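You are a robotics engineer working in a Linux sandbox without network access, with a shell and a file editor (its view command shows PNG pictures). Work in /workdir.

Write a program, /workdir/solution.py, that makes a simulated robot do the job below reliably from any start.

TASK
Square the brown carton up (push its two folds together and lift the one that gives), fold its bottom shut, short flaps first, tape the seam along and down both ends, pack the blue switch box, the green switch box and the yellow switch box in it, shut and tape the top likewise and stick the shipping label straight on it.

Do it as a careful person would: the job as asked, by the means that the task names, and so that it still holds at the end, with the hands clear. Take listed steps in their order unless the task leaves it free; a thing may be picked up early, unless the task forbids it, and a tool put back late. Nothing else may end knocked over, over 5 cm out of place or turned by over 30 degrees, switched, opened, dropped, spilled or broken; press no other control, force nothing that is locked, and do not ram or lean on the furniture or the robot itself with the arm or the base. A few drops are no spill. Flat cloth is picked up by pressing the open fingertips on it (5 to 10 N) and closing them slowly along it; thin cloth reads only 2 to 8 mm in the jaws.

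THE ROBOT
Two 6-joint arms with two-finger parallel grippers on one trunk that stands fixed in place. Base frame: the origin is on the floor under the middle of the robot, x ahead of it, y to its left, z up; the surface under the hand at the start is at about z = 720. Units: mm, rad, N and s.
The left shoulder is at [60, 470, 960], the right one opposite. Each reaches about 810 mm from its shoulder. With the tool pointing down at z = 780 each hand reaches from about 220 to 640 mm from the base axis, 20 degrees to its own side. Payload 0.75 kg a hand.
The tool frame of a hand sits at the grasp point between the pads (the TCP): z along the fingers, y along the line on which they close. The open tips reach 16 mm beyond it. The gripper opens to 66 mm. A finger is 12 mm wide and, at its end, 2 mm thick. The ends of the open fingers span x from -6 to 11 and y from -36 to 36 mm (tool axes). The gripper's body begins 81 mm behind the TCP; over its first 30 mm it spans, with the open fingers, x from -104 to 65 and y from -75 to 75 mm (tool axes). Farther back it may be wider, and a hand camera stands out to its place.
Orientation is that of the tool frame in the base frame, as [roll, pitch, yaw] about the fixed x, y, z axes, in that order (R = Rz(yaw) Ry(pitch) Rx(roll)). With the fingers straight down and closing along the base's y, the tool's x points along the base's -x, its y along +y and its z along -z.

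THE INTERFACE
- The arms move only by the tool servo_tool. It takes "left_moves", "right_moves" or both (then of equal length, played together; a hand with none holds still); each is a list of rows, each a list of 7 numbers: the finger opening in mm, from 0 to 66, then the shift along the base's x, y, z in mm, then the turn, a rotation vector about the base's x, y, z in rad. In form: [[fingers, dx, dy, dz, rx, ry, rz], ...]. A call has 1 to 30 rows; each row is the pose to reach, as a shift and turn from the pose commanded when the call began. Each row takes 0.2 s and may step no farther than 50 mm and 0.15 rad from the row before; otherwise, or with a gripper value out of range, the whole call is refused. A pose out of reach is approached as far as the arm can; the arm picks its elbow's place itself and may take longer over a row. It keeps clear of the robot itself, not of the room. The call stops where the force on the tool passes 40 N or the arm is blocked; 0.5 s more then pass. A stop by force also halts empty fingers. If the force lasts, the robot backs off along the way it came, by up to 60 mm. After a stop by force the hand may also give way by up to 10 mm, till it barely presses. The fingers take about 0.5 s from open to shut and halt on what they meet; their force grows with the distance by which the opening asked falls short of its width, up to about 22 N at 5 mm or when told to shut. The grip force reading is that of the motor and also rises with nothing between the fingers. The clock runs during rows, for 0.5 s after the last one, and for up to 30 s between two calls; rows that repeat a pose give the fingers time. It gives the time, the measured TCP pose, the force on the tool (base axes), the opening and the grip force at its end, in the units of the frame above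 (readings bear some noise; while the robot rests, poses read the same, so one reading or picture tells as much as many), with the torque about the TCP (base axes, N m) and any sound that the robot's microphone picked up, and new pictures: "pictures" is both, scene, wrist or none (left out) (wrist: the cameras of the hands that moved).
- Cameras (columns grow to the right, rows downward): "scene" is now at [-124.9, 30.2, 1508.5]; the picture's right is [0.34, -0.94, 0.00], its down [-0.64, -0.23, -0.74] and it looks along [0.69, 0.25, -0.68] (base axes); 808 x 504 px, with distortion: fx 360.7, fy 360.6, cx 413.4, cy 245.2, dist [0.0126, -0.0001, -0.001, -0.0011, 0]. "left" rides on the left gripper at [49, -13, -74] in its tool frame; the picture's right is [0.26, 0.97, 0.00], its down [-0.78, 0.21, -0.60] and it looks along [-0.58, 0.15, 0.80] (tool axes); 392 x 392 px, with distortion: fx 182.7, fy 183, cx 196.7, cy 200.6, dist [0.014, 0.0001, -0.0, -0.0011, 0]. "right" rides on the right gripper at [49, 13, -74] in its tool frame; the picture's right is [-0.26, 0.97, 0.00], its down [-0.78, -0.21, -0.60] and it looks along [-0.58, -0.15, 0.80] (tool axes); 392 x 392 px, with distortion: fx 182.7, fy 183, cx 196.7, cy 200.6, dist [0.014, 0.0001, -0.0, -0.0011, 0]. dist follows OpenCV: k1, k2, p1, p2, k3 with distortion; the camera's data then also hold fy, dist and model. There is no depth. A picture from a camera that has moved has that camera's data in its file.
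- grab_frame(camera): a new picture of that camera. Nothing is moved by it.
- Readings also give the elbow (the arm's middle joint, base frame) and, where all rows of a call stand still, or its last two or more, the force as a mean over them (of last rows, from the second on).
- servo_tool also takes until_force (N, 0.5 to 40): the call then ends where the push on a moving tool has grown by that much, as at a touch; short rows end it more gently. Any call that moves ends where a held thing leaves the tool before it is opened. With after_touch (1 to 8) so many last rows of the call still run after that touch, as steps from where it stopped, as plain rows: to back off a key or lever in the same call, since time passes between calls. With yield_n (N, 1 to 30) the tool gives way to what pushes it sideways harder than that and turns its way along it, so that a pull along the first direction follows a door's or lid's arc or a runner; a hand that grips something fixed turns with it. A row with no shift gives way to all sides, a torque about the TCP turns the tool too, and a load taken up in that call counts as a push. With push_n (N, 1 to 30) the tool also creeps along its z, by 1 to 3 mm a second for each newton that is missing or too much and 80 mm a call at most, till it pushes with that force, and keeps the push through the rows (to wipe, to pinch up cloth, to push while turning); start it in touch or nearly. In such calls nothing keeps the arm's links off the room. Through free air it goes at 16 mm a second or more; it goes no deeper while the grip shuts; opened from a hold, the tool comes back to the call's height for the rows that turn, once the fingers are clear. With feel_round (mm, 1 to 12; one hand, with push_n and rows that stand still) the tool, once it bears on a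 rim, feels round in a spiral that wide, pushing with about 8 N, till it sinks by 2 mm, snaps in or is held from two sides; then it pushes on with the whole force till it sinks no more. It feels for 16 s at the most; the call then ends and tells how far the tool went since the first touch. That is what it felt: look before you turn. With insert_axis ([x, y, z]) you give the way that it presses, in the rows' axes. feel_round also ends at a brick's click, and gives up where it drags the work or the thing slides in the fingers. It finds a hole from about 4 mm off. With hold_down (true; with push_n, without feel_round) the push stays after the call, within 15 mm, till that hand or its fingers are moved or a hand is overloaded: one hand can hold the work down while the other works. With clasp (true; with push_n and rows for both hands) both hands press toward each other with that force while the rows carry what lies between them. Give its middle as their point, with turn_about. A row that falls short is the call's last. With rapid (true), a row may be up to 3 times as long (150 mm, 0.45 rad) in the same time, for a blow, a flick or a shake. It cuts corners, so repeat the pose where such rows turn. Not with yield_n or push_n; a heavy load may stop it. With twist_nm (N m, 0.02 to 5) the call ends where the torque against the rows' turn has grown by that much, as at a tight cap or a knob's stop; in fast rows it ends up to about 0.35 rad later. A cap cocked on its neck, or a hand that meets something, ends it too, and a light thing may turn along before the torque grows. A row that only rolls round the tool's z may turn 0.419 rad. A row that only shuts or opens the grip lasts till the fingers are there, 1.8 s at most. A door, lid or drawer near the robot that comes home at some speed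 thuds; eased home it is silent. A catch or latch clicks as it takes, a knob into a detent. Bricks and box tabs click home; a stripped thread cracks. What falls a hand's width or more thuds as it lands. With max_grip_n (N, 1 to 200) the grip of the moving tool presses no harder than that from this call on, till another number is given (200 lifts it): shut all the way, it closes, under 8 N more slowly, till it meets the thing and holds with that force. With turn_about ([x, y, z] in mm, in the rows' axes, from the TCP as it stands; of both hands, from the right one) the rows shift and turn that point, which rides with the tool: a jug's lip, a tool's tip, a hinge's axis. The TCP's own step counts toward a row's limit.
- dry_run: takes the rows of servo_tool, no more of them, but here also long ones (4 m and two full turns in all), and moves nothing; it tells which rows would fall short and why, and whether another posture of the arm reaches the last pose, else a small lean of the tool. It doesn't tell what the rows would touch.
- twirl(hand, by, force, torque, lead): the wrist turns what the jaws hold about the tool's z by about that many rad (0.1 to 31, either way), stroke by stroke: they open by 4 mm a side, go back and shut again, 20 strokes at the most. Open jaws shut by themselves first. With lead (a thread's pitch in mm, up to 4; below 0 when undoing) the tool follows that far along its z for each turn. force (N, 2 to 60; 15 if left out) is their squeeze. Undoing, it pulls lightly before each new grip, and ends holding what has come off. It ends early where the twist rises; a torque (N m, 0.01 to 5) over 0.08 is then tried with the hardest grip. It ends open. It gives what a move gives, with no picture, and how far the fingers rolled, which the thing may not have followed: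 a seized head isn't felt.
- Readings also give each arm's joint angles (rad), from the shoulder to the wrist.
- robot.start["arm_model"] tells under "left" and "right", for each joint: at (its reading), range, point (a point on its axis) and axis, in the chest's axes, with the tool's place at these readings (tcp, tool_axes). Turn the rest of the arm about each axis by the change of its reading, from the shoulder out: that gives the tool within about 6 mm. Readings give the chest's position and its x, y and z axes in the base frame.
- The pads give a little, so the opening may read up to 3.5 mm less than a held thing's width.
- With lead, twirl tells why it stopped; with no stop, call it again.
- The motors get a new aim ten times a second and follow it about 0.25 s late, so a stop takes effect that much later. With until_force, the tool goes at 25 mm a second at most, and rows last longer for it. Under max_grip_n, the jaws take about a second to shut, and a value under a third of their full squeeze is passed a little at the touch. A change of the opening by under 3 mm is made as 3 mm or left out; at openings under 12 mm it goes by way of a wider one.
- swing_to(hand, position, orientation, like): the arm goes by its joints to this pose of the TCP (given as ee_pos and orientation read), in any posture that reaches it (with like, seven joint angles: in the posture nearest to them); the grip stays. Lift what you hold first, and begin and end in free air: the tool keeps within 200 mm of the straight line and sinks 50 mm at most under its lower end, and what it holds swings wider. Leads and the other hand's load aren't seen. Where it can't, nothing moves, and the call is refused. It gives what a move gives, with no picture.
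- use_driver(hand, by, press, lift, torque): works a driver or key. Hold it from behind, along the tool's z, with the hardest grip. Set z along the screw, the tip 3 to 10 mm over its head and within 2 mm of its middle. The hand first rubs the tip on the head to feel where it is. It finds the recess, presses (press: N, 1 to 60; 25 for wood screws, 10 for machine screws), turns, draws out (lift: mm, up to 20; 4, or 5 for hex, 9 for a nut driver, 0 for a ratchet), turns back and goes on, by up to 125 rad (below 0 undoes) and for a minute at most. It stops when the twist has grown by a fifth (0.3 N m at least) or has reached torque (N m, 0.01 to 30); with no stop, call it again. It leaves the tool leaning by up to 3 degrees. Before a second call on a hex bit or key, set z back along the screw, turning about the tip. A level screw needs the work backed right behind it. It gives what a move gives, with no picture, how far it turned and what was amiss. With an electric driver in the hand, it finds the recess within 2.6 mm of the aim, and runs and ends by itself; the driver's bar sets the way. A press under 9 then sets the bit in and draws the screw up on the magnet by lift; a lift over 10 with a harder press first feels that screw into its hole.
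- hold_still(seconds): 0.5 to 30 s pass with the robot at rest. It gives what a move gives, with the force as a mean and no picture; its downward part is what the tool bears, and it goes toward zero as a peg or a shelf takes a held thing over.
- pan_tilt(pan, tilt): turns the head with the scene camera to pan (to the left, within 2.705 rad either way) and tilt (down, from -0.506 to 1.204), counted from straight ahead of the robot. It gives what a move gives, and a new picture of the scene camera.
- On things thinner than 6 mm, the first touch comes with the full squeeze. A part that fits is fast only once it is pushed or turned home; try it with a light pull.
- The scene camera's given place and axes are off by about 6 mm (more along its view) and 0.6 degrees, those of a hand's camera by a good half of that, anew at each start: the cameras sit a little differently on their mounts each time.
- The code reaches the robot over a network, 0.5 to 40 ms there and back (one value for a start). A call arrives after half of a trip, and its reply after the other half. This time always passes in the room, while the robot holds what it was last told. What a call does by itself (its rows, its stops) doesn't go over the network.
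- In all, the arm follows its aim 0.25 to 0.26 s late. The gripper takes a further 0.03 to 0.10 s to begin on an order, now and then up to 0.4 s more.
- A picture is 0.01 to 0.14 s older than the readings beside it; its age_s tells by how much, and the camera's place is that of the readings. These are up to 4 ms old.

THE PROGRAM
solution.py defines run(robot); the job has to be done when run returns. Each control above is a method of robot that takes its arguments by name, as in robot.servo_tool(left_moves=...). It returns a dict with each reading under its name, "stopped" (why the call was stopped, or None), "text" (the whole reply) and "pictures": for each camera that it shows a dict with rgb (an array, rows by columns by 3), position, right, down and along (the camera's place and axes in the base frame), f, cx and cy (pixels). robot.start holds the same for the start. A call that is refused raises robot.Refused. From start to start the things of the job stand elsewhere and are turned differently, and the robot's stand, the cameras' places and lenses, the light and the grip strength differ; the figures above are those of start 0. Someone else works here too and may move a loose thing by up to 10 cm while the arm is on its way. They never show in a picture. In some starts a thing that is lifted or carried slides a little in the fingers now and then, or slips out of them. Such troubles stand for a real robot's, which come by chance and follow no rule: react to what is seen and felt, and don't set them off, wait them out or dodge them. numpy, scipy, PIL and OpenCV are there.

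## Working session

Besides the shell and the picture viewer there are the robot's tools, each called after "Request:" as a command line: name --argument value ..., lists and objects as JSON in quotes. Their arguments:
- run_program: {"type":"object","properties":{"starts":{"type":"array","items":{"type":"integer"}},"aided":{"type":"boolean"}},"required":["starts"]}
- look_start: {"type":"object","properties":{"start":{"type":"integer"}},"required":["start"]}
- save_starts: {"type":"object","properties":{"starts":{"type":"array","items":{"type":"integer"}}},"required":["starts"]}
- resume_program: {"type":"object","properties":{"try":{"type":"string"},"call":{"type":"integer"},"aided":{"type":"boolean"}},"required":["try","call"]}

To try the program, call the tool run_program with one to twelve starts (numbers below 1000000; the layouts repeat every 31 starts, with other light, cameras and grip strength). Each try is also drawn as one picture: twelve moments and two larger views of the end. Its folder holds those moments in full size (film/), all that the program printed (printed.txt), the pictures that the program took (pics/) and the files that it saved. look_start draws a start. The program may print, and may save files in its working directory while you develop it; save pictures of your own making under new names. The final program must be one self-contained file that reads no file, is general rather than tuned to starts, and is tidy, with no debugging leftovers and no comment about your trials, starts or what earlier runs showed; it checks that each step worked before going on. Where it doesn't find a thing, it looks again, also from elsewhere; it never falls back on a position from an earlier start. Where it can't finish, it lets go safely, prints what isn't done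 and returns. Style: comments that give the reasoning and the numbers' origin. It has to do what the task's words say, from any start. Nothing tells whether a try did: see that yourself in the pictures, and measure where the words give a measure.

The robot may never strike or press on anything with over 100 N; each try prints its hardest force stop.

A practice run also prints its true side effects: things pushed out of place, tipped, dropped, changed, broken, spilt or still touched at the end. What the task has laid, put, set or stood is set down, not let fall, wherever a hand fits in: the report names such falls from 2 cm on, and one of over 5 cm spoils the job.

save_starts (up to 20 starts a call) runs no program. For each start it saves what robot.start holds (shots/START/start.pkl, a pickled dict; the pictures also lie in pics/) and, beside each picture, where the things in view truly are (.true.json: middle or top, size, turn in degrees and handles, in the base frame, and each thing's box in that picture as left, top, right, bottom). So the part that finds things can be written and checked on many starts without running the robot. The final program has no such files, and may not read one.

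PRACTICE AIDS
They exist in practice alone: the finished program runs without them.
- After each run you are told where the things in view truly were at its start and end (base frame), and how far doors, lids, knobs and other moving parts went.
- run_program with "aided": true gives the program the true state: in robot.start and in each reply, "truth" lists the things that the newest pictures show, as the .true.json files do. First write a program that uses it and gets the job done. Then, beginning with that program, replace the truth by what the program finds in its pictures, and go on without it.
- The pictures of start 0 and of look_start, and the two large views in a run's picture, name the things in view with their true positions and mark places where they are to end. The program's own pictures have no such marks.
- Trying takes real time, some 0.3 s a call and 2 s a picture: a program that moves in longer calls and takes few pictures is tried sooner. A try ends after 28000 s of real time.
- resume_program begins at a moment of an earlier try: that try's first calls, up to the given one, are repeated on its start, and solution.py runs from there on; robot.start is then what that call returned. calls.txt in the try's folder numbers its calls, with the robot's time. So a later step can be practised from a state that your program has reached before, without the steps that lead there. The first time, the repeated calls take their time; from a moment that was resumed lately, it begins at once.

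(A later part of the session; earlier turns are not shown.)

```bash
cd /workdir; cat src/d_things.py src/i_square.py src/j_shut.py src/l_turn.py
```

```text
# ----------------------------------------------------------------------------------------------
# The things of the job, with the sizes measured on them.  A place is (x, y, heading).
# ----------------------------------------------------------------------------------------------
LENGTH, WIDTH, FLAP, CARD = 220.0, 160.0, 80.0, 3.5    # the carton's inside, its flaps, its card
LONG_CREASE, SHORT_CREASE = 51.0, 47.0     # from half height; the long flaps close over the short
FOLDED, SQUARE = 2 * DEG, 90 * DEG         # the angle at a fold; a shut flap has turned by SQUARE too
FRONT, LEFT, BACK, RIGHT = range(4)
BOX = vec(115, 52, 46)
BOXES = ("blue", "green", "yellow")        # in the task's order
LABEL, FEEDER_TOP = vec(114, 76, 0.3), BENCH + 75


def on_bench(place, height=0.0):
    """The pose of a place at this height over the bench."""
    return vec(place[0], place[1], BENCH + height), rot_z(place[2])


class Carton:
    """The carton as last seen.  Its frame lies in its middle: x toward the right (short) wall, y
    toward the back (long) wall, z toward the flaps to be shut next.  It is "lying" on its front
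    wall, "inverted" on its open top flaps, or "upright" on its shut bottom.  Flap angles count
    inward from in line with the wall: the upper four, then the lower four."""

    def __init__(self, stance, place, corner=SQUARE, upper=(0, 0, 0, 0)):
        self.stance, self.place, self.corner = stance, np.array(place, float), corner
        self.flaps = np.r_[upper, [SQUARE * (stance == "upright")] * 4].astype(float)

    def changed(self, **values):
        other = Carton(self.stance, self.place)
        other.__dict__.update(self.__dict__, **values)
        return other

    @property
    def foot(self):
        """From its middle down to what it stands on, or will stand on."""
        return LONG_CREASE + (CARD / 2 if self.flaps[4] > SQUARE / 2 else FLAP)

    @property
    def pose(self):
        if self.stance == "lying":
            p, R = on_bench(self.place, CARD + WIDTH / 2 * np.sin(self.corner))
            return p, R @ rot_x(SQUARE)
        return on_bench(self.place, self.foot)

    def walls(self):
        """For each wall: its middle, direction, inward normal, half length and crease height."""
        slant, normal = level(self.corner), level(self.corner - SQUARE)
        return [(middle - inward * CARD / 2, along, inward, half, crease) for middle, along, inward, half, crease in (
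            (-WIDTH / 2 * slant, X, Y, LENGTH / 2, LONG_CREASE), (-LENGTH / 2 * X, slant, normal, WIDTH / 2, SHORT_CREASE),
            (WIDTH / 2 * slant, X, -Y, LENGTH / 2, LONG_CREASE), (LENGTH / 2 * X, slant, -normal, WIDTH / 2, SHORT_CREASE))]

    def shape(self, pose=None):
        """The four walls, then the eight flaps, which 6 mm slots keep apart."""
        walls = self.walls()
        centres = [middle for middle, *_ in walls]
        axes = [np.column_stack([along * half, Z * crease, inward * CARD / 2]) for _, along, inward, half, crease in walls]
        for n, angle in enumerate(self.flaps):
            (middle, along, inward, half, crease), end = walls[n % 4], Z * (1 if n < 4 else -1)
            out, face = end * np.cos(angle) + inward * np.sin(angle), inward * np.cos(angle) - end * np.sin(angle)
            centres.append(middle + end * crease + out * FLAP / 2)
            axes.append(np.column_stack([along * (half - 3), out * FLAP / 2, face * CARD / 2]))
        return Shape("carton", centres, axes).posed(pose or self.pose)

    def at(self, x, y, height):
        """A point of the standing carton; the height counts from the upper long creases."""
        p, R = self.pose
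        return p + R @ vec(x, y, LONG_CREASE + height)

    def on_flap(self, wall, degrees, radius, along=0.0, off=0.0):
        """A point so far off the outer face of an upper flap at this angle, and that face's normal."""
        (p, R), (middle, direction, inward, _, crease) = self.pose, self.walls()[wall]
        out = Z * np.cos(degrees * DEG) + inward * np.sin(degrees * DEG)
        face = Z * np.sin(degrees * DEG) - inward * np.cos(degrees * DEG)
        return p + R @ (middle + direction * along + Z * crease + out * radius + face * (CARD / 2 + off)), R @ face


def box_shape(colour, place, lift=0.0):
    """A box as far as its colour reaches in the pictures."""
    return block(colour, BOX - (3, 1.4, 0.3)).posed(on_bench(place, BOX[2] / 2 + lift))


def drum(colour, radius, height, centre, sides=16):
    """An upright cylinder, as blocks that make up a polygon."""
    half = np.diag([radius * 0.99, radius * np.tan(np.pi / sides), height / 2])
    return Shape(colour, [centre] * (sides // 2), [rot_z(2 * np.pi * k / sides) @ half for k in range(sides // 2)])


# Tape gun frame: origin on the roll's axis, in the plane of the side that it lies on; x from the
# handle toward the roller, z along the roll's axis.
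GUN = (block("red", (126, 19, 26), (-124, -26.3, 30)), drum("red", 36.2, 0.5, (0, 0, 55)), drum("roll", 53, 49, (0, 0, 28.5)))
GUN_BULK = joined(block("gun", (130, 24, 44), (-122, -27, 24)), drum("gun", 53, 58, (0, 0, 29), 8), block("gun", (90, 52, 58), (75, -48, 29)))
ROLLER, ROLLER_RADIUS = vec(106, -59, 28), 12.0

# The label's frame: its middle, x toward the feeder's back.  The feeder stands 26 mm behind it.
LABEL_SHAPE = block("white", LABEL, (0, 0, FEEDER_TOP - BENCH))
FEEDER_BULK = block("feeder", (122, 122, 75), (26, 0, 37.5))

# The robot's own table, and the nearest that the instruction board and the wall stand.
FURNITURE = joined(block("room", (800, 1600, 400), (-195, 0, 635)), block("room", (200, 760, 400), (820, -170, 900)),
                   block("room", (200, 3000, 1200), (1000, 0, 1000)))
BENCH_TOP = block("room", (1800, 3000, 200), (500, 0, BENCH - 100))
# ----------------------------------------------------------------------------------------------
# Squaring the carton up, and standing it on its top flaps.
# ----------------------------------------------------------------------------------------------
# With the camera underneath, these edges of the fingertips lead and hang lowest; tool frame.
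TIP_LEADING, TIP_LOWEST = vec(-3, 0, 16), vec(8.5, 0, 16)
# The push has a lever of only 3 mm on the flat carton, and loses it unless the leading edges bite
# each fold between its two layers.  The left hand's does so when it rests on the bench.  The right
# hand's has 2 mm to spare either way, and tries these heights over the layers' parting in turn.
BITES = (-0.8, -2.0, 0.4, -0.8, -3.0, 1.4)
# The creases spring back by two fifths, so the carton is pushed to their stop at 135.  For that its left
# fold is lifted, or the left wall would lean on the hand.  Each stage: corner angle, tilt of the
# front wall, its shift toward the right, dips of the left and the right hand, and the push in N.
FLAT, AJAR = (2, 0, 0, 73, 73), (10, 0, 0, 73, 73)
PARTING = ((*FLAT, 10), (*AJAR, 10), (*AJAR, 16), (*AJAR, 22))
OPENING = ((25, 0, 0, 73, 78, 11), (45, 0, 0, 70, 86, 7), (65, 0, 25, 64, 90, 5), (82, 0, 55, 52, 90, 4),
           (100, 15, 65, 46, 90, 4), (120, 35, 70, 45, 84, 4), (135, 50, 70, 45, 76, 4))
EASING = ((115, 26, 70, 44, 84, 2), (100, 8, 70, 43, 88, 2), (92, 0, 70, 43, 88, 2))
CORNERS = [angle * DEG for angle in (2, 25, 50, 70, 90)]       # to try in looking how far it has opened


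def fold_hands(job, place, corner, tilt, shift, left_dip, right_dip, gap=0.0, bite=0.0):
    """Open hands at the two folds of a carton that lay flat at this place; angles in degrees."""
    along = level(place[2])
    pivot = on_bench(place, CARD)[0] + along * ((LENGTH - WIDTH) / 2 + shift)     # the front wall's right end
    left = pivot - LENGTH * (along * np.cos(tilt * DEG) - Z * np.sin(tilt * DEG))
    right = pivot + WIDTH * (along * np.cos((corner - tilt) * DEG) + Z * np.sin((corner - tilt) * DEG))
    p, R = hand_at(left - along * (gap + 2), aim(place[2] / DEG, left_dip), local=TIP_LEADING)
    p[2] = left[2] - (1.5 if corner > 50 or gap else 3) - (R @ TIP_LOWEST)[2]
    return {job.left: (p, R, OPEN),
            job.right: hand_at(right + along * gap + bite * Z, aim(place[2] / DEG + 180, right_dip), OPEN, TIP_LEADING)}


def stage_at(corner):
    """The stage, without its push, at which the hands meet a carton that is open so far."""
    return (corner, 0, 0, *(np.interp(corner, [0] + [s[0] for s in OPENING], [73] + [s[n] for s in OPENING]) for n in (3, 4)))


def fold_stages(job, place, corner=FLAT[0]):
    """All the poses of squaring up, from above the folds on."""
    beside = fold_hands(job, place, *stage_at(corner), gap=10)
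    return [{arm: raised(pose, 70) for arm, pose in beside.items()}, beside] \
        + [fold_hands(job, place, *stage[:5]) for stage in OPENING + EASING if stage[0] > corner]


def square_up(job, bite):
    """True if the carton now stands open.  An earlier try may have left it part of the way."""
    left, right, corner = job.left, job.right, max(job.carton.corner / DEG, FLAT[0])
    along = level(job.carton.place[2])
    place = job.carton.place + WIDTH / 2 * (1 - np.cos(corner * DEG)) * along
    job.begin(together(*fold_stages(job, place, corner)))
    if not job.carton_stayed():
        return False
    left.point = right.point = TIP_LEADING
    for gap, speed in ((10, 80), (3, 30)):
        job.move(together(fold_hands(job, place, *stage_at(corner), gap, bite)), speed)

    def squeeze(*stage):
        """False if the hands ran on, as they do once a fold has slipped by, or fell short.  From
        half open on the push is too light to tell."""
        hands, newtons = fold_hands(job, place, *stage[:5], bite=bite), stage[5]
        way = unit(hands[right][0] - hands[left][0])
        job.move(together(hands), 60, rest=int(stage[0] < 30), push={left: newtons * way - 2.5 * Z * (stage[0] < 50), right: -newtons * way})
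        ran_on = sum(SIDE[arm.side] * (arm.pose[0] - arm.target[0]) @ way for arm in hands)
        say('   squeeze',round(stage[0]),stage[5],round(ran_on,1),*[round((a.pose[0]+a.pose[1]@TIP_LEADING)[2]-BENCH,1) for a in hands])
        return -12 < ran_on < 5 + 0.7 * newtons or stage[0] > 50

    squeeze(*stage_at(corner), 3)
    # The right fold is the one that gives: lifted a little, the folded walls part under the push.
    held = all(squeeze(*stage) for stage in PARTING * bool(corner < 8) + tuple(s for s in OPENING if s[0] > corner))
    if held:
        job.rig.call("hold_still", seconds=15)     # card creeps while it is held
        for stage in EASING:
            squeeze(*stage)
        job.carton = Carton("lying", place + along * (EASING[-1][2] - WIDTH / 2 * (1 - np.cos(80 * DEG))), 80 * DEG)
    elif sum(SIDE[arm.side] * (arm.pose[0] - arm.target[0]) @ along for arm in (left, right)) < 0:
        squeeze(*stage_at(corner), 5)              # it has not parted, and is laid down again
    job.move({left: [raised(left.target, by) for by in (5 * Z - 10 * along, 70 * Z - 25 * along)],
              right: [raised(right.target, by) for by in (4 * Z + (50 if held else 10) * along, 60 * Z + 80 * along)]}, 80)
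    left.point = right.point = TIP
    job.park()
    job.find_carton(corners=CORNERS, within=80.0, turn=16)
    return job.carton.corner > 60 * DEG


UPPER_FLAPS = np.r_[[0.1] * 4, [0] * 4]


def hoist_hand(carton, edge, turn, bend, lift, roll):
    """The hand that pinches the back wall's free flap, bent outward by `bend`, with the carton
    turned so far from lying to standing (both in degrees) about the front top flap's edge, and
    that edge so high over the given place."""
    p, R = on_bench(edge, lift)
    R = R @ rot_x(SQUARE - turn * DEG)
    crease = p + R @ vec(0, WIDTH * np.sin(carton.corner) + 1.5 * CARD, LONG_CREASE + carton.foot)
    R = R @ rot_x(-bend * DEG)
    return hand_at(crease + R[:, 2] * 48, R @ aim(90, 90, roll), 0.0)


def stand_up(job, stance):
    arm, carton = job.right, job.carton
    goal = vec(*WORK[:2], carton.place[2] + wrap(WORK[2] - carton.place[2], np.pi))
    here = carton.place + carton.foot * level(carton.place[2] + SQUARE)
    there = goal - (WIDTH / 2 * np.sin(carton.corner) + CARD) * level(goal[2] + SQUARE)
    # Dragged sideways the carton would fold up again, so it is carried, and then turned about its
    # edge, which does not slide.  The flap is bent at first to keep the hand off the robot's
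    # table, and later so that its spring turns the hanging carton ahead of that arc.
    stages = ((here, 0, 35, 0), (here, 16, 19, 0), (here, 32, 3, 25), (there, 52, 30, 15),
              (there, 70, 15, 3), (there, 90, 0, 0))
    outward, paths = carton.pose[1][:, 2], []
    for roll in (-90, 90):
        hoist = [hoist_hand(carton, *stage, roll) for stage in stages]
        # The lower finger goes in under the level flap, and lifts it as the fingers shut.
        paths.append([(*raised(hoist[0], out * outward - down * Z)[:2], opening)
                      for out, down, opening in ((100, 22, OPEN), (0, 22, OPEN), (0, 10, 25))] + hoist)
    path = max(paths, key=lambda poses: arm.plan(poses)[1])
    job.begin({arm: path})
    if not job.carton_stayed():
        return
    job.move({arm: path[1:2]}, 80)
    job.move({arm: path[2:4]}, 25, rest=2)
    say('   pinch',arm.width)
    job.move({arm: path[4:]}, 90)
    say('   pinch',arm.width)
    job.carton = carton.changed(stance=stance, place=goal)
    job.rig.grip(arm, 30, rest=1)
    job.back_off(arm, 70)
# ----------------------------------------------------------------------------------------------
# Shutting the four upper flaps.  They spring back, and a long one jams on a short one that is not
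# within 4 degrees of shut, so one hand always holds what is shut while the other folds on.
# ----------------------------------------------------------------------------------------------
SKEW = 18      # degrees off the carton's length for the left hand, whose wrist would else be straight
HOLD = 13.0    # N with which it holds the flaps down: they spring with about 8, and one fingertip would sink in at 14


def hook(carton, wall, angle, radius, along, off=0.0):
    """The right hand, upright and open astride a flap, whose outer finger draws that flap in."""
    point = carton.on_flap(wall, max(angle, 0), radius, along, off)[0]
    if angle < 0:                          # a flap that leans out meets the pad with its edge
        edge, face = carton.on_flap(wall, angle, FLAP, along)
        point = edge + off * level(heading(face)) - (FLAP - radius) * Z
    outer = -1 if wall == RIGHT else 1     # so turned, the hand's bulky back is away from the other hand
    return hand_at(point, aim(carton.place[2] / DEG + 90 * (wall == RIGHT), 90), OPEN, vec(3, outer * OPEN / 2, 16))


def poke(carton, angle, off=0.0):
    """The left hand, shut, with its tip on the left flap."""
    R = aim(carton.place[2] / DEG + SKEW, np.interp(angle, (0, 90), (3, 33)))
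    return hand_at(carton.on_flap(LEFT, angle, 52, 0, off)[0], R, 0.0, TIP_LOWEST)


def nip(carton, angle, opening, depth=36.0):
    """The left hand astride the front flap's left edge, turned with that flap."""
    point = carton.on_flap(FRONT, angle, 46 + 0.18 * (36 - depth), depth + 3 - LENGTH / 2, -CARD / 2)[0]
    return hand_at(point, carton.pose[1] @ rot_x(-angle * DEG) @ aim(0, 10), opening)


def holding(carton, x, y, height=0.0):
    """The left hand, open, with its tips on the shut flaps; it comes from the back, out of the tape's way."""
    return hand_at(carton.at(x, y, CARD / 2 + height), aim(carton.place[2] / DEG - 28, 29), OPEN, TIP_LOWEST)


def fold_short_flaps(job):
    carton, left, right = job.carton, job.left, job.right
    start = {wall: carton.flaps[wall] / DEG for wall in (LEFT, RIGHT)}
    approach = [{left: poke(carton, start[LEFT], 40), right: raised(hook(carton, RIGHT, start[RIGHT], 68, 28, 14), 60)},
                {left: poke(carton, start[LEFT], 12), right: hook(carton, RIGHT, start[RIGHT], 68, 28, 14)},
                {left: poke(carton, start[LEFT]), right: hook(carton, RIGHT, start[RIGHT], 68, 28)}]
    # The two pushes cancel, so the light carton stays put.  The left flap leads at the end, to
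    # come under the right hand's idle finger; the open fingers just span the gap between the flaps.
    angles = [(a, a, 68) for a in range(int(max(start.values())) + 14, 40, 14)] + [(50, 45, 68), (70, 60, 69), (86, 75, 70), (92, 90, 72)]
    stages = [{left: poke(carton, a), right: hook(carton, RIGHT, b, radius, 28)} for a, b, radius in angles]
    paths = together(*approach, *stages)
    job.begin({left: paths[left] + [nip(carton, a, 0) for a in (0, 60)] + [holding(carton, -68, 0)], right: paths[right]})
    if not job.carton_stayed():
        return False
    job.move(together(*approach[1:]), 60)
    for stage, (a, b, radius) in zip(stages, angles):
        job.move(together(stage), 50, push={left: -4.3 * carton.on_flap(LEFT, a, 0)[1], right: -4.3 * carton.on_flap(RIGHT, b, 0)[1]})
    job.move({right: [hook(carton, RIGHT, 90, 78.7, 28), raised(hook(carton, RIGHT, 90, 78.7, 28), -11)]}, 25, push={right: -5 * Z}, rest=1)
    job.carton = carton.changed(corner=SQUARE, flaps=carton.flaps * (1, 0, 1, 0, 1, 1, 1, 1) + SQUARE * vec(0, 1, 0, 1, 0, 0, 0, 0))
    return True


def fold_long_flaps(job):
    left, right = job.left, job.right
    carton, fit = refit([job.rig.look()], job.carton)
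    along, inward = carton.pose[1].T[:2]
    start = carton.flaps[FRONT] / DEG
    job.move({left: [raised(left.target, 15 * Z - 20 * along), raised(poke(carton, 90), 45 * Z - 80 * along),
                     nip(carton, start, 36, -25), nip(carton, start, 36)]}, 120)
    job.rig.grip(left, 0, rest=2)
    for a, newtons in ((20, 3), (40, 5), (60, 8)):
        job.move({left: [nip(carton, a, 0)]}, 60, push={left: -newtons * Z})

    start = carton.flaps[BACK] / DEG
    beside = hook(carton, BACK, start, 70, -10, 14)
    job.move({right: [raised(right.target, 40), raised(right.target, 125), raised(beside, 45), beside, hook(carton, BACK, start, 70, -10)]}, 150)
    for a in np.linspace(start, 46, 4)[1:]:
        push = -6.5 * carton.on_flap(BACK, a, 0)[1]
        job.move({right: [hook(carton, BACK, a, 70, -10)], left: [left.target]}, 50,
                 push={right: push, left: -0.7 * (push @ inward) * inward - 8 * Z})
    astride = hook(carton, BACK, 90, 48.7, -10)
    job.move({right: [raised(astride, 28)], left: [left.target]}, 50, push={right: -9 * Z, left: -4 * Z})
    job.move({left: [nip(carton, 60, 14)]}, rest=1)
    job.move({left: [nip(carton, 60, 14, -25)]}, 80)
    job.move({right: [astride]}, 30, push={right: -11 * Z}, rest=1)
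    job.move({left: [holding(carton, -95, 0, 25), holding(carton, -68, 0, 6)]}, 120)
    job.move({left: [holding(carton, -68, 0)]}, 30, push={left: -HOLD * Z}, rest=1)
    job.carton = carton.changed(flaps=np.r_[[SQUARE] * 4, carton.flaps[4:]])
    job.back_off(right, 70)
# ----------------------------------------------------------------------------------------------
# Turning the carton over.  It is clasped by its end walls and laid on its back, then stood up again.
# ----------------------------------------------------------------------------------------------
LYING = vec(430, -200, -90 * DEG)          # turned from WORK, so that the right wrist bends less
CLASP = 7.0        # N: the carton weighs 1 N, and a fingertip sinks into its card from about 10 N


def clasping(arm, frame, roll, dip, gap=0.0):
    """A shut hand on its end wall, nearly square to it, since only the fingers' very ends have
    friction.  The spot is one from which the carton would hang back down, so it ends on its back
    whether it turns with the fingertips or swings between them."""
    s = SIDE[arm.side]
    return (*compose(frame, hand_at(vec(-s * (LENGTH / 2 + CARD + gap), -56, -12), rot_x(roll * DEG) @ aim(90 - 90 * s, dip))), 0.0)


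def lay_down(job):
    carton = job.carton
    goal = Carton("lying", LYING).changed(flaps=Carton("upright", WORK).flaps)
    start, frames = carton.pose, []
    for k in np.linspace(0, 1, 7):         # the back flap's edge, its lowest, stays 18 mm over the bench
        place = carton.place + k * (LYING - carton.place)
        height = 18 + (LONG_CREASE + FLAP) * np.cos(k * SQUARE) + (WIDTH / 2 + CARD) * np.sin(k * SQUARE)
        frames.append(compose(on_bench(place, height), (np.zeros(3), rot_x(-k * SQUARE))))
    down = raised(frames[-1], -18)
    paths = {arm: job.best(arm, [
        [raised(clasping(arm, start, roll, dip, 40), 30), clasping(arm, start, roll, dip, 14),
         *(clasping(arm, frame, roll, dip) for frame in (start, *frames, down)),
         clasping(arm, down, roll, dip, 14), raised(clasping(arm, down, roll, dip, 45), 40)]
        for dip in dips for roll in (45, 30, 60, 15, 75)], "carton") for arm, dips in ((job.left, (8, 0, 15)), (job.right, (15, 8, 20)))}
    job.begin(paths)
    if not job.carton_stayed():
        return

    def go(first, last, newtons, speed, **options):
        job.move({arm: path[first:last] for arm, path in paths.items()}, speed, **options,
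                 push={arm: SIDE[arm.side] * newtons * start[1][:, 0] for arm in paths})

    go(1, 2, 0, 100)
    for newtons in (2, CLASP):
        go(2, 3, newtons, 30, rest=1)
    go(3, 6, CLASP, 70)
    go(6, -3, CLASP, 70)
    go(-3, -2, CLASP, 30, rest=1)
    go(-3, -2, 2, 30)
    go(-2, None, 0, 80)
    job.carton = goal
```

```bash
cd /workdir; cat src/p_run.py; cat build.py dev/full.py; awk '/STEP 4/{f=1} f' runs/082_start19/log.txt | cut -c1-200 | head -70
```

```text
# ----------------------------------------------------------------------------------------------
# The job.  Each step begins with a look at how things stand, so it can be repeated till it is done.
# ----------------------------------------------------------------------------------------------
def repeat(job, step, tries, *arms):
    """Call the step till it tells that it is done.  After a mishap these arms, or both, withdraw."""
    trouble = "it did not work"
    for attempt in range(tries):
        try:
            if step(attempt):
                return
        except Failed as error:
            trouble = error
            say('   TROUBLE',error)
            job.withdraw(*arms)
    raise Failed(trouble)


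def get_bearings(job):
    job.places = survey(job.rig)
    job.carton = Carton("lying", job.places.pop("carton"), FOLDED)
    for name in (*BOXES, "gun", "label"):
        if name not in job.places:
            job.places[name] = job.search(name)


def open_carton(job):
    bites = itertools.cycle(BITES)

    def step(_):
        camera = job.look_round()
        if job.carton.corner < 8 * DEG:
            place = find_flat_carton(camera)
            if place is None:
                raise Failed("the flat carton is not to be seen")
            job.carton = Carton("lying", place, FOLDED)
            if not room_made(job):
                return False
        else:
            job.find_carton(corners=CORNERS, within=80.0, turn=16)
        return square_up(job, next(bites))

    repeat(job, step, 20)


def see_stance(job, *stances):
    """Look which of these stances the carton has; the one that it should have is tried first."""
    camera = job.look_round()
    for within, turn in ((60.0, 16), (220.0, 88)):
        for stance in sorted(stances, key=lambda s: s != job.carton.stance):
            guess = job.carton.changed(stance=stance)
            shut = max(guess.flaps) > SQUARE / 2           # taped flaps keep it square
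            found = find_carton(camera, guess, None if shut else CORNERS[-3:], UPPER_FLAPS * (guess.flaps < SQUARE / 2), within, turn)
            if found:
                job.carton = found
                return stance
    raise Failed("the carton is not to be seen as it should be")


def set_up(job, stance):
    """Stand the lying carton up where it is to be worked on."""
    def step(_):
        if see_stance(job, "lying", stance) == stance:
            return True
        stand_up(job, stance)

    repeat(job, step, 5)


def turn_over(job):
    def step(_):
        job.look_round()
        job.find_carton(within=40.0, turn=8)
        if job.carton.stance == "lying":
            return True
        lay_down(job)

    repeat(job, step, 4)
    set_up(job, "upright")


def shut_flaps(job):
    def step(_):
        job.look_round()
        job.find_carton(flaps=UPPER_FLAPS, within=40.0, turn=8)
        if fold_short_flaps(job):
            fold_long_flaps(job)
            return True

    repeat(job, step, 3)


def tape_seam(job):
    def one_pass(attempt):
        if not job.right.load:
            repeat(job, lambda _: take_gun(job), 4, job.right)
        hold_down(job)
        return run_tape(job, 1 + 0.1 * attempt)

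    for _ in range(2):
        job.gun_home = None
        repeat(job, one_pass, 4, job.right)
        job.park(job.left)
        repeat(job, lambda _: gun_returned(job), 4)
        if taped(job):
            return
    print("The tape was heard to go on, but is not seen all along the seam.")


STEPS = (("finding the things", get_bearings),
         ("squaring the carton up", open_carton),
         ("standing it bottom up", lambda job: set_up(job, "inverted")),
         ("folding the bottom shut", shut_flaps),
         ("taping the bottom", tape_seam),
         ("turning the carton over", turn_over),
         ("packing the boxes", lambda job: repeat(job, lambda _: pack_next(job), 24)),
         ("folding the top shut", shut_flaps),
         ("taping the top", tape_seam),
         ("sticking the label on", lambda job: repeat(job, lambda _: stick_label(job), 3)))


def leave_off(job):
    """Put down what is held and get the hands clear, as far as that can be done."""
    for action in (job.withdraw, lambda: job.right.load and put_gun_back(job), job.park):
        try:
            action()
        except (Failed, job.rig.robot.Refused) as error:
            print(f"While clearing away: {error}.")


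def work(job, first=0):
    for number, (name, step) in list(enumerate(STEPS))[first:]:
        say('== STEP',number,name,'call',job.rig.n)
        try:
            step(job)
        except (Failed, job.rig.robot.Refused) as error:
            say('GAVE UP',error)
            print(f"Stopped, because {error}.  Not done: {', '.join(name for name, _ in STEPS[number:])}.")
            if job.carton:
                leave_off(job)
            return
    job.park()


def run(robot):
    work(Job(Rig(robot)))
#!/usr/bin/env python3
"""build.py [script.py [NAME=VALUE ...]] : library + dev harness + script -> solution.py ; 'final' -> library only, without say()"""
import sys,glob,re
lib='\n\n'.join(open(f).read().rstrip('\n')+'\n' for f in sorted(glob.glob('/workdir/src/*.py')))
open('/workdir/dev/lib.py','w').write(lib)
if len(sys.argv)>1:
    if sys.argv[1]=='final':
        out=''.join(l for l in lib.splitlines(True) if not re.match(r'\s*(.*; )?say\(',l))
    else:
        out=lib+'\n\n'+open('/workdir/dev/harness.py').read()+'\n\n'+open(sys.argv[1]).read()+'\n'.join(sys.argv[2:])+'\n'
    compile(out,'solution.py','exec'); open('/workdir/solution.py','w').write(out)
SPY=()
LAST=99
def main(rig,job):
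    global STEPS
    STEPS=STEPS[:LAST+1]
    work(job,rig.first); rig.look(); rig.T('label','blue','green','yellow','gun')
== STEP 4 taping the bottom call 191
#193 take_gun.begin R 499 -626 856 e -1 -0 -0 a0 F 1 -0 1 w50 |  
   T#194 91 b 90 90 90 90 t 1 0 2 ? @ 407 -212 851 y-70 t90 
   T#195 91 b 90 90 90 90 t 1 0 2 ? @ 407 -212 851 y-70 t90 
   gun place [ 576.8 -598.2    2.9] [1.0, 1.0]
#196 epeat.take_gun R 502 -627 787 e 1 1 1 a0 F 0 -0 2 w50 |  
   T#197 91 b 90 90 90 90 t 1 0 2 ? @ 407 -212 851 y-70 t90 
   gun place [ 576.5 -598.8    3. ] [1.0, 1.0]
#198 epeat.take_gun R 502 -628 736 e 0 1 -0 a0 F 1 0 2 w50 |  
#199 epeat.take_gun R 502 -629 736 e 0 0 -0 a0 F 1 -0 4 w22 |  
#200 e_gun.back_off R 502 -629 839 e 0 -0 3 a0 F 1 -1 -7 w22 |  
   T#203 91 b 90 90 90 90 t 1 0 1 ? @ 407 -212 851 y-70 t90 
      gun [ 0.5  0.2 -3.8  1.4] 0.13 0.3333333333333333 7.09693652967135
   T#204 91 b 90 90 90 90 t 1 0 1 ? @ 407 -212 851 y-70 t90 
   refit [ 412.5 -209.5  -67.8] 0.8065843621399177
#205 _pass.run_tape R 538 -482 943 e 1 1 1 a1 F 3 -3 -8 w22 |  
#206 run_tape.roll L 390 -148 910 e -0 -1 1 a1 F -2 3 21 w66 | R 533 -467 943 e -0 8 0 a1 F 4 -2 -8 w22 |  
       (125.5, -40.0, 54) [116.8  -1.  -38. ] [ 2.8  2.9 -7.7] [ 0.9 -0.5  0.7] []
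#207 run_tape.roll L 388 -148 910 e -1 -2 1 a1 F 2 -2 18 w66 | R 531 -455 941 e -2 20 -1 a4 F 2 -1 -8 w22 |  
       (125.5, -40.0, 54) [102.2  -3.7 -32.9] [ 1.7  1.6 -8.5] [ 1.1 -1.9  0.7] []
#208 run_tape.roll L 388 -149 910 e -1 -2 1 a1 F 2 -1 19 w66 | R 531 -454 949 e -2 20 -1 a5 F 3 -1 -7 w22 |  
       (125.5, -32.0, 54) [100.5  -3.5 -21. ] [ 2.   2.  -7.3] [ 1.3 -2.   1.2] []
#209 run_tape.roll L 388 -149 910 e -1 -2 1 a1 F 1 -1 20 w66 | R 530 -453 979 e -3 21 -1 a5 F 0 -0 -8 w22 |  
       (125.5, -2, 54) [99.4 -4.5  9.2] [ 0.2  0.3 -7.5] [ 1.3 -2.1  0.6] []
#210 run_tape.roll L 388 -148 910 e -1 -2 1 a1 F 1 -1 22 w66 | R 525 -452 1030 e -1 4 -1 a1 F 4 -2 -6 w22 |  
       (125.5, 15.75, 42) [119.   -1.8  17.1] [ 3.1  2.8 -6.3] [ 1.2 -1.9  0.5] []
#211 run_tape.roll L 388 -149 910 e -1 -2 1 a1 F 0 -0 22 w66 | R 483 -356 1094 e -2 -1 -0 a0 F 1 -1 -8 w22 |  
       (103.5, 16.75, 8) [103.1  -1.9  16.9] [ 1.1  0.8 -8.1] [ 1.3 -1.9  0.8] []
#212 run_tape.roll L 388 -149 910 e -1 -2 1 a1 F 0 -1 21 w66 | R 462 -305 1084 e -2 2 -15 a3 F 3 -0 -6 w22 |  
       (93.5, 13.75, -5) [86.3 -9.9 -1. ] [ 1.4  2.8 -6. ] [ 1.3 -1.9  0.8] []
#213 run_tape.roll L 388 -149 910 e -1 -2 1 a1 F -0 0 22 w66 | R 422 -205 1084 e -3 3 -16 a3 F -2 -2 -5 w22 |  
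       (0, 13.75, -9) [-9.6 -9.3 -1.8] [ 1.4 -2.3 -5.1] [ 1.3 -1.9  0.8] []
#214 _pass.run_tape L 388 -149 910 e -1 -2 1 a1 F 1 -0 22 w66 | R 422 -208 1211 e -2 1 1 a1 F 0 1 -5 w22 |  
   T#216 91 b 90 90 90 90 t 1 0 1 ? @ 407 -212 851 y-70 t90 
      gun [  2.6   3.5 -26.9   3.4] 0.36 0.8723404255319149 1.4752443345791102
   T#217 91 b 90 90 90 90 t 1 0 1 ? @ 407 -212 851 y-70 t90 
   refit [ 412.6 -209.5  -68. ] 0.7983539094650206
#218 _pass.run_tape R 532 -482 942 e 1 1 1 a1 F 3 -2 -6 w22 |  
#219 run_tape.roll L 388 -148 910 e -1 -2 0 a1 F -2 2 21 w66 | R 528 -469 941 e 0 6 0 a1 F 5 -4 -7 w22 |  
       (125.5, -40.0, 54) [119.6   0.1 -39.5] [ 5.2  3.  -6.7] [ 1.2 -2.   0.4] []
#220 run_tape.roll L 389 -148 910 e -1 -2 1 a1 F -3 3 20 w66 | R 527 -469 942 e -1 7 1 a1 F 4 -6 -4 w22 |  
       (125.5, -40.0, 54) [117.9  -0.4 -37.7] [ 6.9  1.3 -3.8] [ 1.3 -1.5  0.7] []
#221 run_tape.roll L 389 -148 910 e -1 -2 1 a1 F -2 3 19 w66 | R 526 -467 950 e -2 9 1 a1 F 2 -3 -7 w22 |  
       (125.5, -32.0, 54) [115.3  -1.4 -27.8] [ 3.4  1.  -7.2] [ 1.2 -1.5  0.5] []
#222 run_tape.roll L 389 -148 910 e -1 -2 1 a1 F -3 4 20 w66 | R 526 -467 979 e -2 9 1 a2 F 2 -3 -8 w22 |  
       (125.5, -2, 54) [114.1  -1.2   3.4] [ 3.8  1.1 -7.7] [ 1.2 -1.5  0.5] []
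#223 run_tape.roll L 389 -148 910 e -1 -2 1 a1 F 2 -2 20 w66 | R 519 -452 1029 e -1 5 0 a1 F 2 -1 -6 w22 |  
       (125.5, 15.75, 42) [118.8  -0.3  18.2] [ 1.8  1.4 -6.3] [ 1.3 -1.5  0.7] []
#224 run_tape.roll L 388 -148 910 e -1 -2 0 a1 F 0 -1 22 w66 | R 480 -357 1093 e 0 -1 1 a1 F 1 -0 -6 w22 |  
       (103.5, 16.75, 8) [102.8   0.9  18. ] [ 0.6  0.9 -5.7] [ 1.2 -1.8  0.4] []
   TROUBLE the right hand cannot reach [ 455. -329. 1105.]
#225 epeat.withdraw R 480 -357 1239 e 0 -1 -2 a1 F -3 0 -7 w22 |  
   T#229 91 b 90 90 90 90 t 1 0 1 ? @ 407 -212 851 y-70 t90 
      gun [  3.2   1.7 -25.1   3.5] 0.31 0.8541666666666666 1.6459286840713963
   T#230 91 b 90 90 90 90 t 1 0 1 ? @ 407 -212 851 y-70 t90 
   refit [ 412.6 -209.5  -68. ] 0.7983539094650206
#231 _pass.run_tape R 533 -482 943 e -0 0 2 a1 F 3 -2 -7 w22 |  
#232 run_tape.roll L 388 -148 910 e -1 -2 0 a1 F -0 1 20 w66 | R 528 -469 941 e -1 6 1 a1 F 4 -3 -6 w22 |  
       (125.5, -40.0, 54) [119.5  -2.2 -39.9] [ 3.9  2.2 -6.4] [ 1.2 -1.8  0.4] []
#233 run_tape.roll L 387 -149 909 e -2 -2 -0 a1 F -3 3 19 w66 | R 527 -469 941 e -2 6 0 a1 F 4 -6 -6 w22 |  
       (125.5, -40.0, 54) [117.7  -2.1 -38.2] [ 7.   1.7 -6.3] [ 1.1 -3.  -0.1] []
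#234 run_tape.roll L 387 -149 909 e -2 -2 -0 a1 F -2 2 19 w66 | R 528 -466 949 e -2 9 -0 a2 F 2 -4 -7 w22 |  
       (125.5, -32.0, 54) [114.1  -2.1 -27.4] [ 4.3  0.3 -6.7] [ 1.1 -3.  -0.1] []
#235 run_tape.roll L 388 -149 910 e -2 -2 1 a1 F -1 2 19 w66 | R 528 -465 979 e -2 10 0 a2 F 1 -4 -7 w23 |  
       (125.5, -2, 54) [112.9  -1.1   4. ] [ 3.7 -0.1 -6.6] [ 1.4 -2.8  0.5] []
#236 run_tape.roll L 388 -149 910 e -2 -2 1 a1 F 0 0 21 w66 | R 520 -451 1030 e -2 6 1 a1 F 3 -1 -5 w22 |  
       (125.5, 15.75, 42) [117.7  -1.5  19. ] [ 1.6  2.3 -5.3] [ 1.4 -2.8  0.5] []
#237 run_tape.roll L 387 -149 910 e -2 -2 0 a1 F 2 -2 21 w66 | R 480 -355 1093 e -1 1 1 a1 F -0 1 -5 w22 |  
       (103.5, 16.75, 8) [101.   -0.4  18.3] [-1.4  0.3 -5.3] [ 1.3 -3.2  0.4] []
   !238 right hand out of reach, approached as far as the arm can: row 5 (row 5: joint 6 at its end (1 is at the shoulder); short by 19.0 mm and 0.087 rad)
```

```bash
cd /workdir; ls runs/082_start19 | head -30; grep -n "  gun \[" runs/082_start*/log.txt runs/07[0-6]*/log.txt | cut -c1-120; cat dev/harness.py
```

```text
c004_scene.png
c005_scene.png
c007_left.png
c009_left.png
c011_left.png
c013_left.png
c015_left.png
c017_left.png
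c019_left.png
c021_left.png
c024_right.png
c026_right.png
c028_right.png
c030_right.png
c032_right.png
c034_right.png
c036_right.png
c038_right.png
c040_scene.png
c043_scene.png
c044_scene.png
c045_scene.png
c047_right.png
c049_right.png
c060_scene.png
c065_scene.png
c074_scene.png
c077_scene.png
c085_scene.png
c090_scene.png
runs/082_start19/log.txt:190:      gun [ 0.5  0.2 -3.8  1.4] 0.13 0.3333333333333333 7.09693652967135
runs/082_start19/log.txt:212:      gun [  2.6   3.5 -26.9   3.4] 0.36 0.8723404255319149 1.4752443345791102
runs/082_start19/log.txt:231:      gun [  3.2   1.7 -25.1   3.5] 0.31 0.8541666666666666 1.6459286840713963
runs/082_start19/log.txt:252:      gun [ 5.4  2.5 -6.6  2.8] 0.27 0.5 1.0480606731415636
runs/082_start22/log.txt:103:      gun [ 0.5  1.8 -1.9  0. ] 0.24 0.56 1.2691666641308648
runs/082_start22/log.txt:151:      gun [ 1.6 -0.5 -0.4  1.6] 0.55 0.7959183673469388 0.4839722279927852
runs/082_start22/log.txt:182:      gun [-0.5 -0.1 -1.5 -0.1] 0.28 0.56 1.0660840223763337
runs/082_start22/log.txt:232:      gun [ 1.1 -0.2 -1.6  1.7] 0.55 0.7755102040816326 0.5722833326565107
runs/082_start22/log.txt:485:      gun [ 0.5  2.2 -0.7 -0.3] 0.16 0.54 1.6800800146902497
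runs/082_start22/log.txt:538:      gun [ 1.1 -1.3  1.   1.8] 0.51 0.7551020408163265 0.6723021320164534
runs/082_start22/log.txt:569:      gun [-0.2  1.7 -1.4 -0. ] 0.24 0.58 1.5063997599378351
runs/082_start22/log.txt:623:      gun [ 1.6  0.2 -1.1  1.6] 0.49 0.7551020408163265 0.5765211047868485
runs/072_start1/log.txt:66:      gun [ 2.6 -1.7 -1.8  0.2] 0.51 0.8947368421052632 0.9245644885443738
runs/072_start1/log.txt:70:      gun [ 1.1  0.2 -1.2  0.6] 0.52 0.896551724137931 0.8783385259113217
runs/072_start1/log.txt:111:      gun [ 1.7 -2.5 -1.1  0.7] 0.64 0.875 0.7256367969763466
runs/072_start1/log.txt:118:      gun [ 3.3 -2.4 -0.3  1. ] 0.66 0.875 0.7016648749695513
runs/075_start1/log.txt:3:      gun [ 2.6 -1.9 -1.8  0.1] 0.49 0.8947368421052632 0.9915488128057224
runs/075_start1/log.txt:5:      gun [ 1.8  0.3 -1.2  0.5] 0.54 0.8947368421052632 0.8766312843182126
runs/075_start1/log.txt:72:      gun [ 4.5 -2.3 -0.5  2.6] 0.64 0.875 0.6274137050701883
import pickle as _pk, glob as _glob, os as _os, time as _time, traceback as _tb, sys as _sys
np.set_printoptions(suppress=True,precision=1,linewidth=220)
def say(*a):
    with open('log.txt','a') as f: print(*a,file=f)
def _where():
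    fs=[f.name for f in _tb.extract_stack()[:-2] if f.filename.endswith('solution.py')]
    fs=[f for f in fs if f not in('play','move','swing','run','main','call','grip','<module>','<lambda>','<listcomp>','<dictcomp>','look')]
    return '.'.join(fs[-2:])
def _plain(o):
    if isinstance(o,Carton): return ('Carton',dict(o.__dict__))
    return o
def _unplain(o):
    if isinstance(o,tuple) and len(o)==2 and isinstance(o[0],str) and o[0]=='Carton':
        c=Carton('lying',(0,0,0)); c.__dict__.update(o[1]); return c
    return o
def _find_resume(st):
    key=lambda r:np.r_[r['time_s']/50,r['left_joint angles'],r['right_joint angles']]; best=(9e9,)
    for d in sorted(_glob.glob('/workdir/runs/*'))[::-1][:60]:
        if _os.path.exists(d+'/idx.txt'):
            for row in np.loadtxt(d+'/idx.txt',ndmin=2):
                e=np.abs(row[1:]-key(st)).sum()
                if (e<best[0]-1e-3 or e<best[0]+1e-6 and d==best[1]) and _os.path.exists(f'{d}/state_{int(row[0]):03d}.pkl'): best=(e,d,int(row[0]))
    say('match',round(best[0],4)); return best[1:]
class DevRig(Rig):
    def __init__(s,robot):
        super().__init__(robot); s.n=0; s.mem={}; s.truth={}; s.t0=_time.time(); s.job=Job(s); s.last=s.lastw=''
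        s.note(robot.start)
        s.first=0
        if robot.start['time_s']>0:
            d,s.n=_find_resume(robot.start); say('resumed',d,s.n)
            arms,s.head,s.mem=_pk.load(open(f'{d}/state_{s.n:03d}.pkl','rb'))
            for a,e in zip(s.arms,arms): a.__dict__.update(e)
            s.job.__dict__.update({k:_unplain(v) for k,v in s.mem.get('job',{}).items()})
            s.first=[int(l.split()[2]) for l in open(d+'/log.txt') if l.startswith('== STEP') and int(l.split()[-1])<=s.n][-1]
    def note(s,r):
        for t in r.get('truth') or []: s.truth[t['name'].replace('brown carton','c').replace(' switch box','')]=dict(t,n=s.n)
    def state(s):
        s.mem['job']={k:_plain(v) for k,v in s.job.__dict__.items() if k not in('rig','left','right')}
        return ([{k:v for k,v in a.__dict__.items() if k!='rig'} for a in s.arms],s.head,s.mem)
    def save(s): _pk.dump(s.state(),open(f'state_{s.n:03d}.pkl','wb'))
    def call(s,name,**kw):
        s.save(); r=super().call(name,**kw); s.n+=1; s.last=r['text'] if name=='servo_tool' else s.last; s.note(r); s.reply=r
        rec={k:v for k,v in r.items() if k not in('pictures',)}; rec.update(n=s.n,what=name,where=_where(),reading={k:v for k,v in s.reading.items() if k not in('pictures','text','truth','arm_model')})
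        rec['cams']={c:{k:v for k,v in p.items() if k!='rgb'} for c,p in (r.get('pictures') or {}).items()}
        for c,p in (r.get('pictures') or {}).items(): cv2.imwrite(f'c{s.n:03d}_{c}.png',p['rgb'][:,:,::-1])
        with open('idx.txt','a') as f: print(s.n,s.reading['time_s']/50,*s.reading['left_joint angles'],*s.reading['right_joint angles'],file=f)
        with open('log.pkl','ab') as f: _pk.dump(rec,f)
        for l in r['text'].split('\n'):
            if 'heard' in l or 'short' in l or 'left the' in l: say(f'   !{s.n}',l[:160])
        if name=='grab_frame' and r.get('truth') and 'survey' not in rec['where'] and 'take_views' not in rec['where']: s.brief(kw['camera'])
        return r
    def brief(s,cam):
        t={k:v for k,v in s.truth.items() if v['n']==s.n}; f=lambda k:('%.0f'%t[k]['now'] if k in t else '?')
        w=[t[k]['now'] if 'back' not in k else 180-t[k]['now'] for k in ('c left wall','c right wall','c back wall') if k in t]
        b=t.get('c'); m=[(vec(*t[a]['centre'])+t[c]['centre'])/2 for a,c in (('c','c back wall'),('c left wall','c right wall')) if a in t and c in t]
        say(f'   T#{s.n}',*['%.0f'%v for v in w[:1]],'b',*[f(f'c {q} bottom flap') for q in('front','left','back','right')],'t',*[f(f'c {q} top flap') for q in('front','left','back','right')],'@',*(['%.0f'%v for v in m[0]] if m else '?'),('y%.0f t%s'%(b['yaw'],b['tilt'])) if b else '',('| label %s y%s t%s'%tuple(t['shipping label'].get(k) for k in('centre','yaw','tilt'))) if 'shipping label' in t and 'label' in s.lastw else '')
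    def play(s,rows,*a,**kw):
        ok=super().play(rows,*a,**kw); w=s.lastw=_where()
        line=f"#{s.n} {w[-14:]} "
        for arm in sorted(rows,key=lambda a:a.side):
            p,R=arm.pose; t,T=arm.target
            f=lambda v:' '.join('%.0f'%x for x in v)
            line+=f"{arm.side[0].upper()} {f(arm.tip)} e {f(p-t)} a{norm(to_rotvec(R@T.T))/DEG:.0f} F {f(arm.force)} w{arm.width:.0f} | "
        for arm,steps in rows.items():
            o=[b for b in s.arms if b is not arm][0]; oth=[bulk_of(k,v) for k,v in s.job.places.items()]
            c=min(clearance(arm_balls(arm,q),joined(FURNITURE,BENCH_TOP)) for q,_ in steps); g=min(gap_between(arm_balls(arm,q),arm_balls(o,rows[o][i][0] if o in rows else o.goal)) for i,(q,_) in enumerate(steps))
            t=min(clearance(arm_balls(arm,q),joined(*oth)) for q,_ in steps) if oth and not any(k in w for k in('box','gun','label','let_go')) else 99
            if min(c,g,t)<ROOM: say(f'   tight {s.n} {w[-20:]} {arm.side[0]} furn {c:.0f} arms {g:.0f} things {t:.0f}')
        if not ok or not (w.endswith('travel') or 'take_views' in w or 'survey' in w): say(line,(s.reply['stopped'] or '')[:90])
        s.save()
        if SPY and any(k in w for k in SPY) and not w.endswith('travel') and not w.endswith('begin'): s.look()
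        return ok
    def T(s,*names):
        for k,t in sorted(s.truth.items()):
            if any(n in k for n in names): say('     ',k,t['n'],t.get('centre'),t.get('yaw'),t.get('tilt'))
SPY=(); ROOM=-3
_fc=find_carton
def find_carton(*a,**k):
    f=_fc(*a,**k); say('     found',None if f is None else f'{f.stance} {f.place/(1,1,DEG)} corner {f.corner/DEG:.0f} flaps {np.round(f.flaps[:4]/DEG)} share {f.share:.2f}'); return f
def run(robot):
    rig=DevRig(robot)
    try: main(rig,rig.job)
    except Exception:
        say('\n'.join(l.replace('  File ','').split('solution.py')[-1] for l in _tb.format_exc().split('\n')[3:] if l[:4]!='    '))
    rig.save(); say('calls',rig.n,'sim',round(rig.reading['time_s']),'real',round(_time.time()-rig.t0),'cpu',round(_time.process_time()))
def qs(goals): say('   q',*[f"{a.side[0]}{np.round(inverse(a.side,*g[:2],a.goal),2).tolist() if inverse(a.side,*g[:2],a.goal) is not None else None}" for a,g in goals.items()])
```

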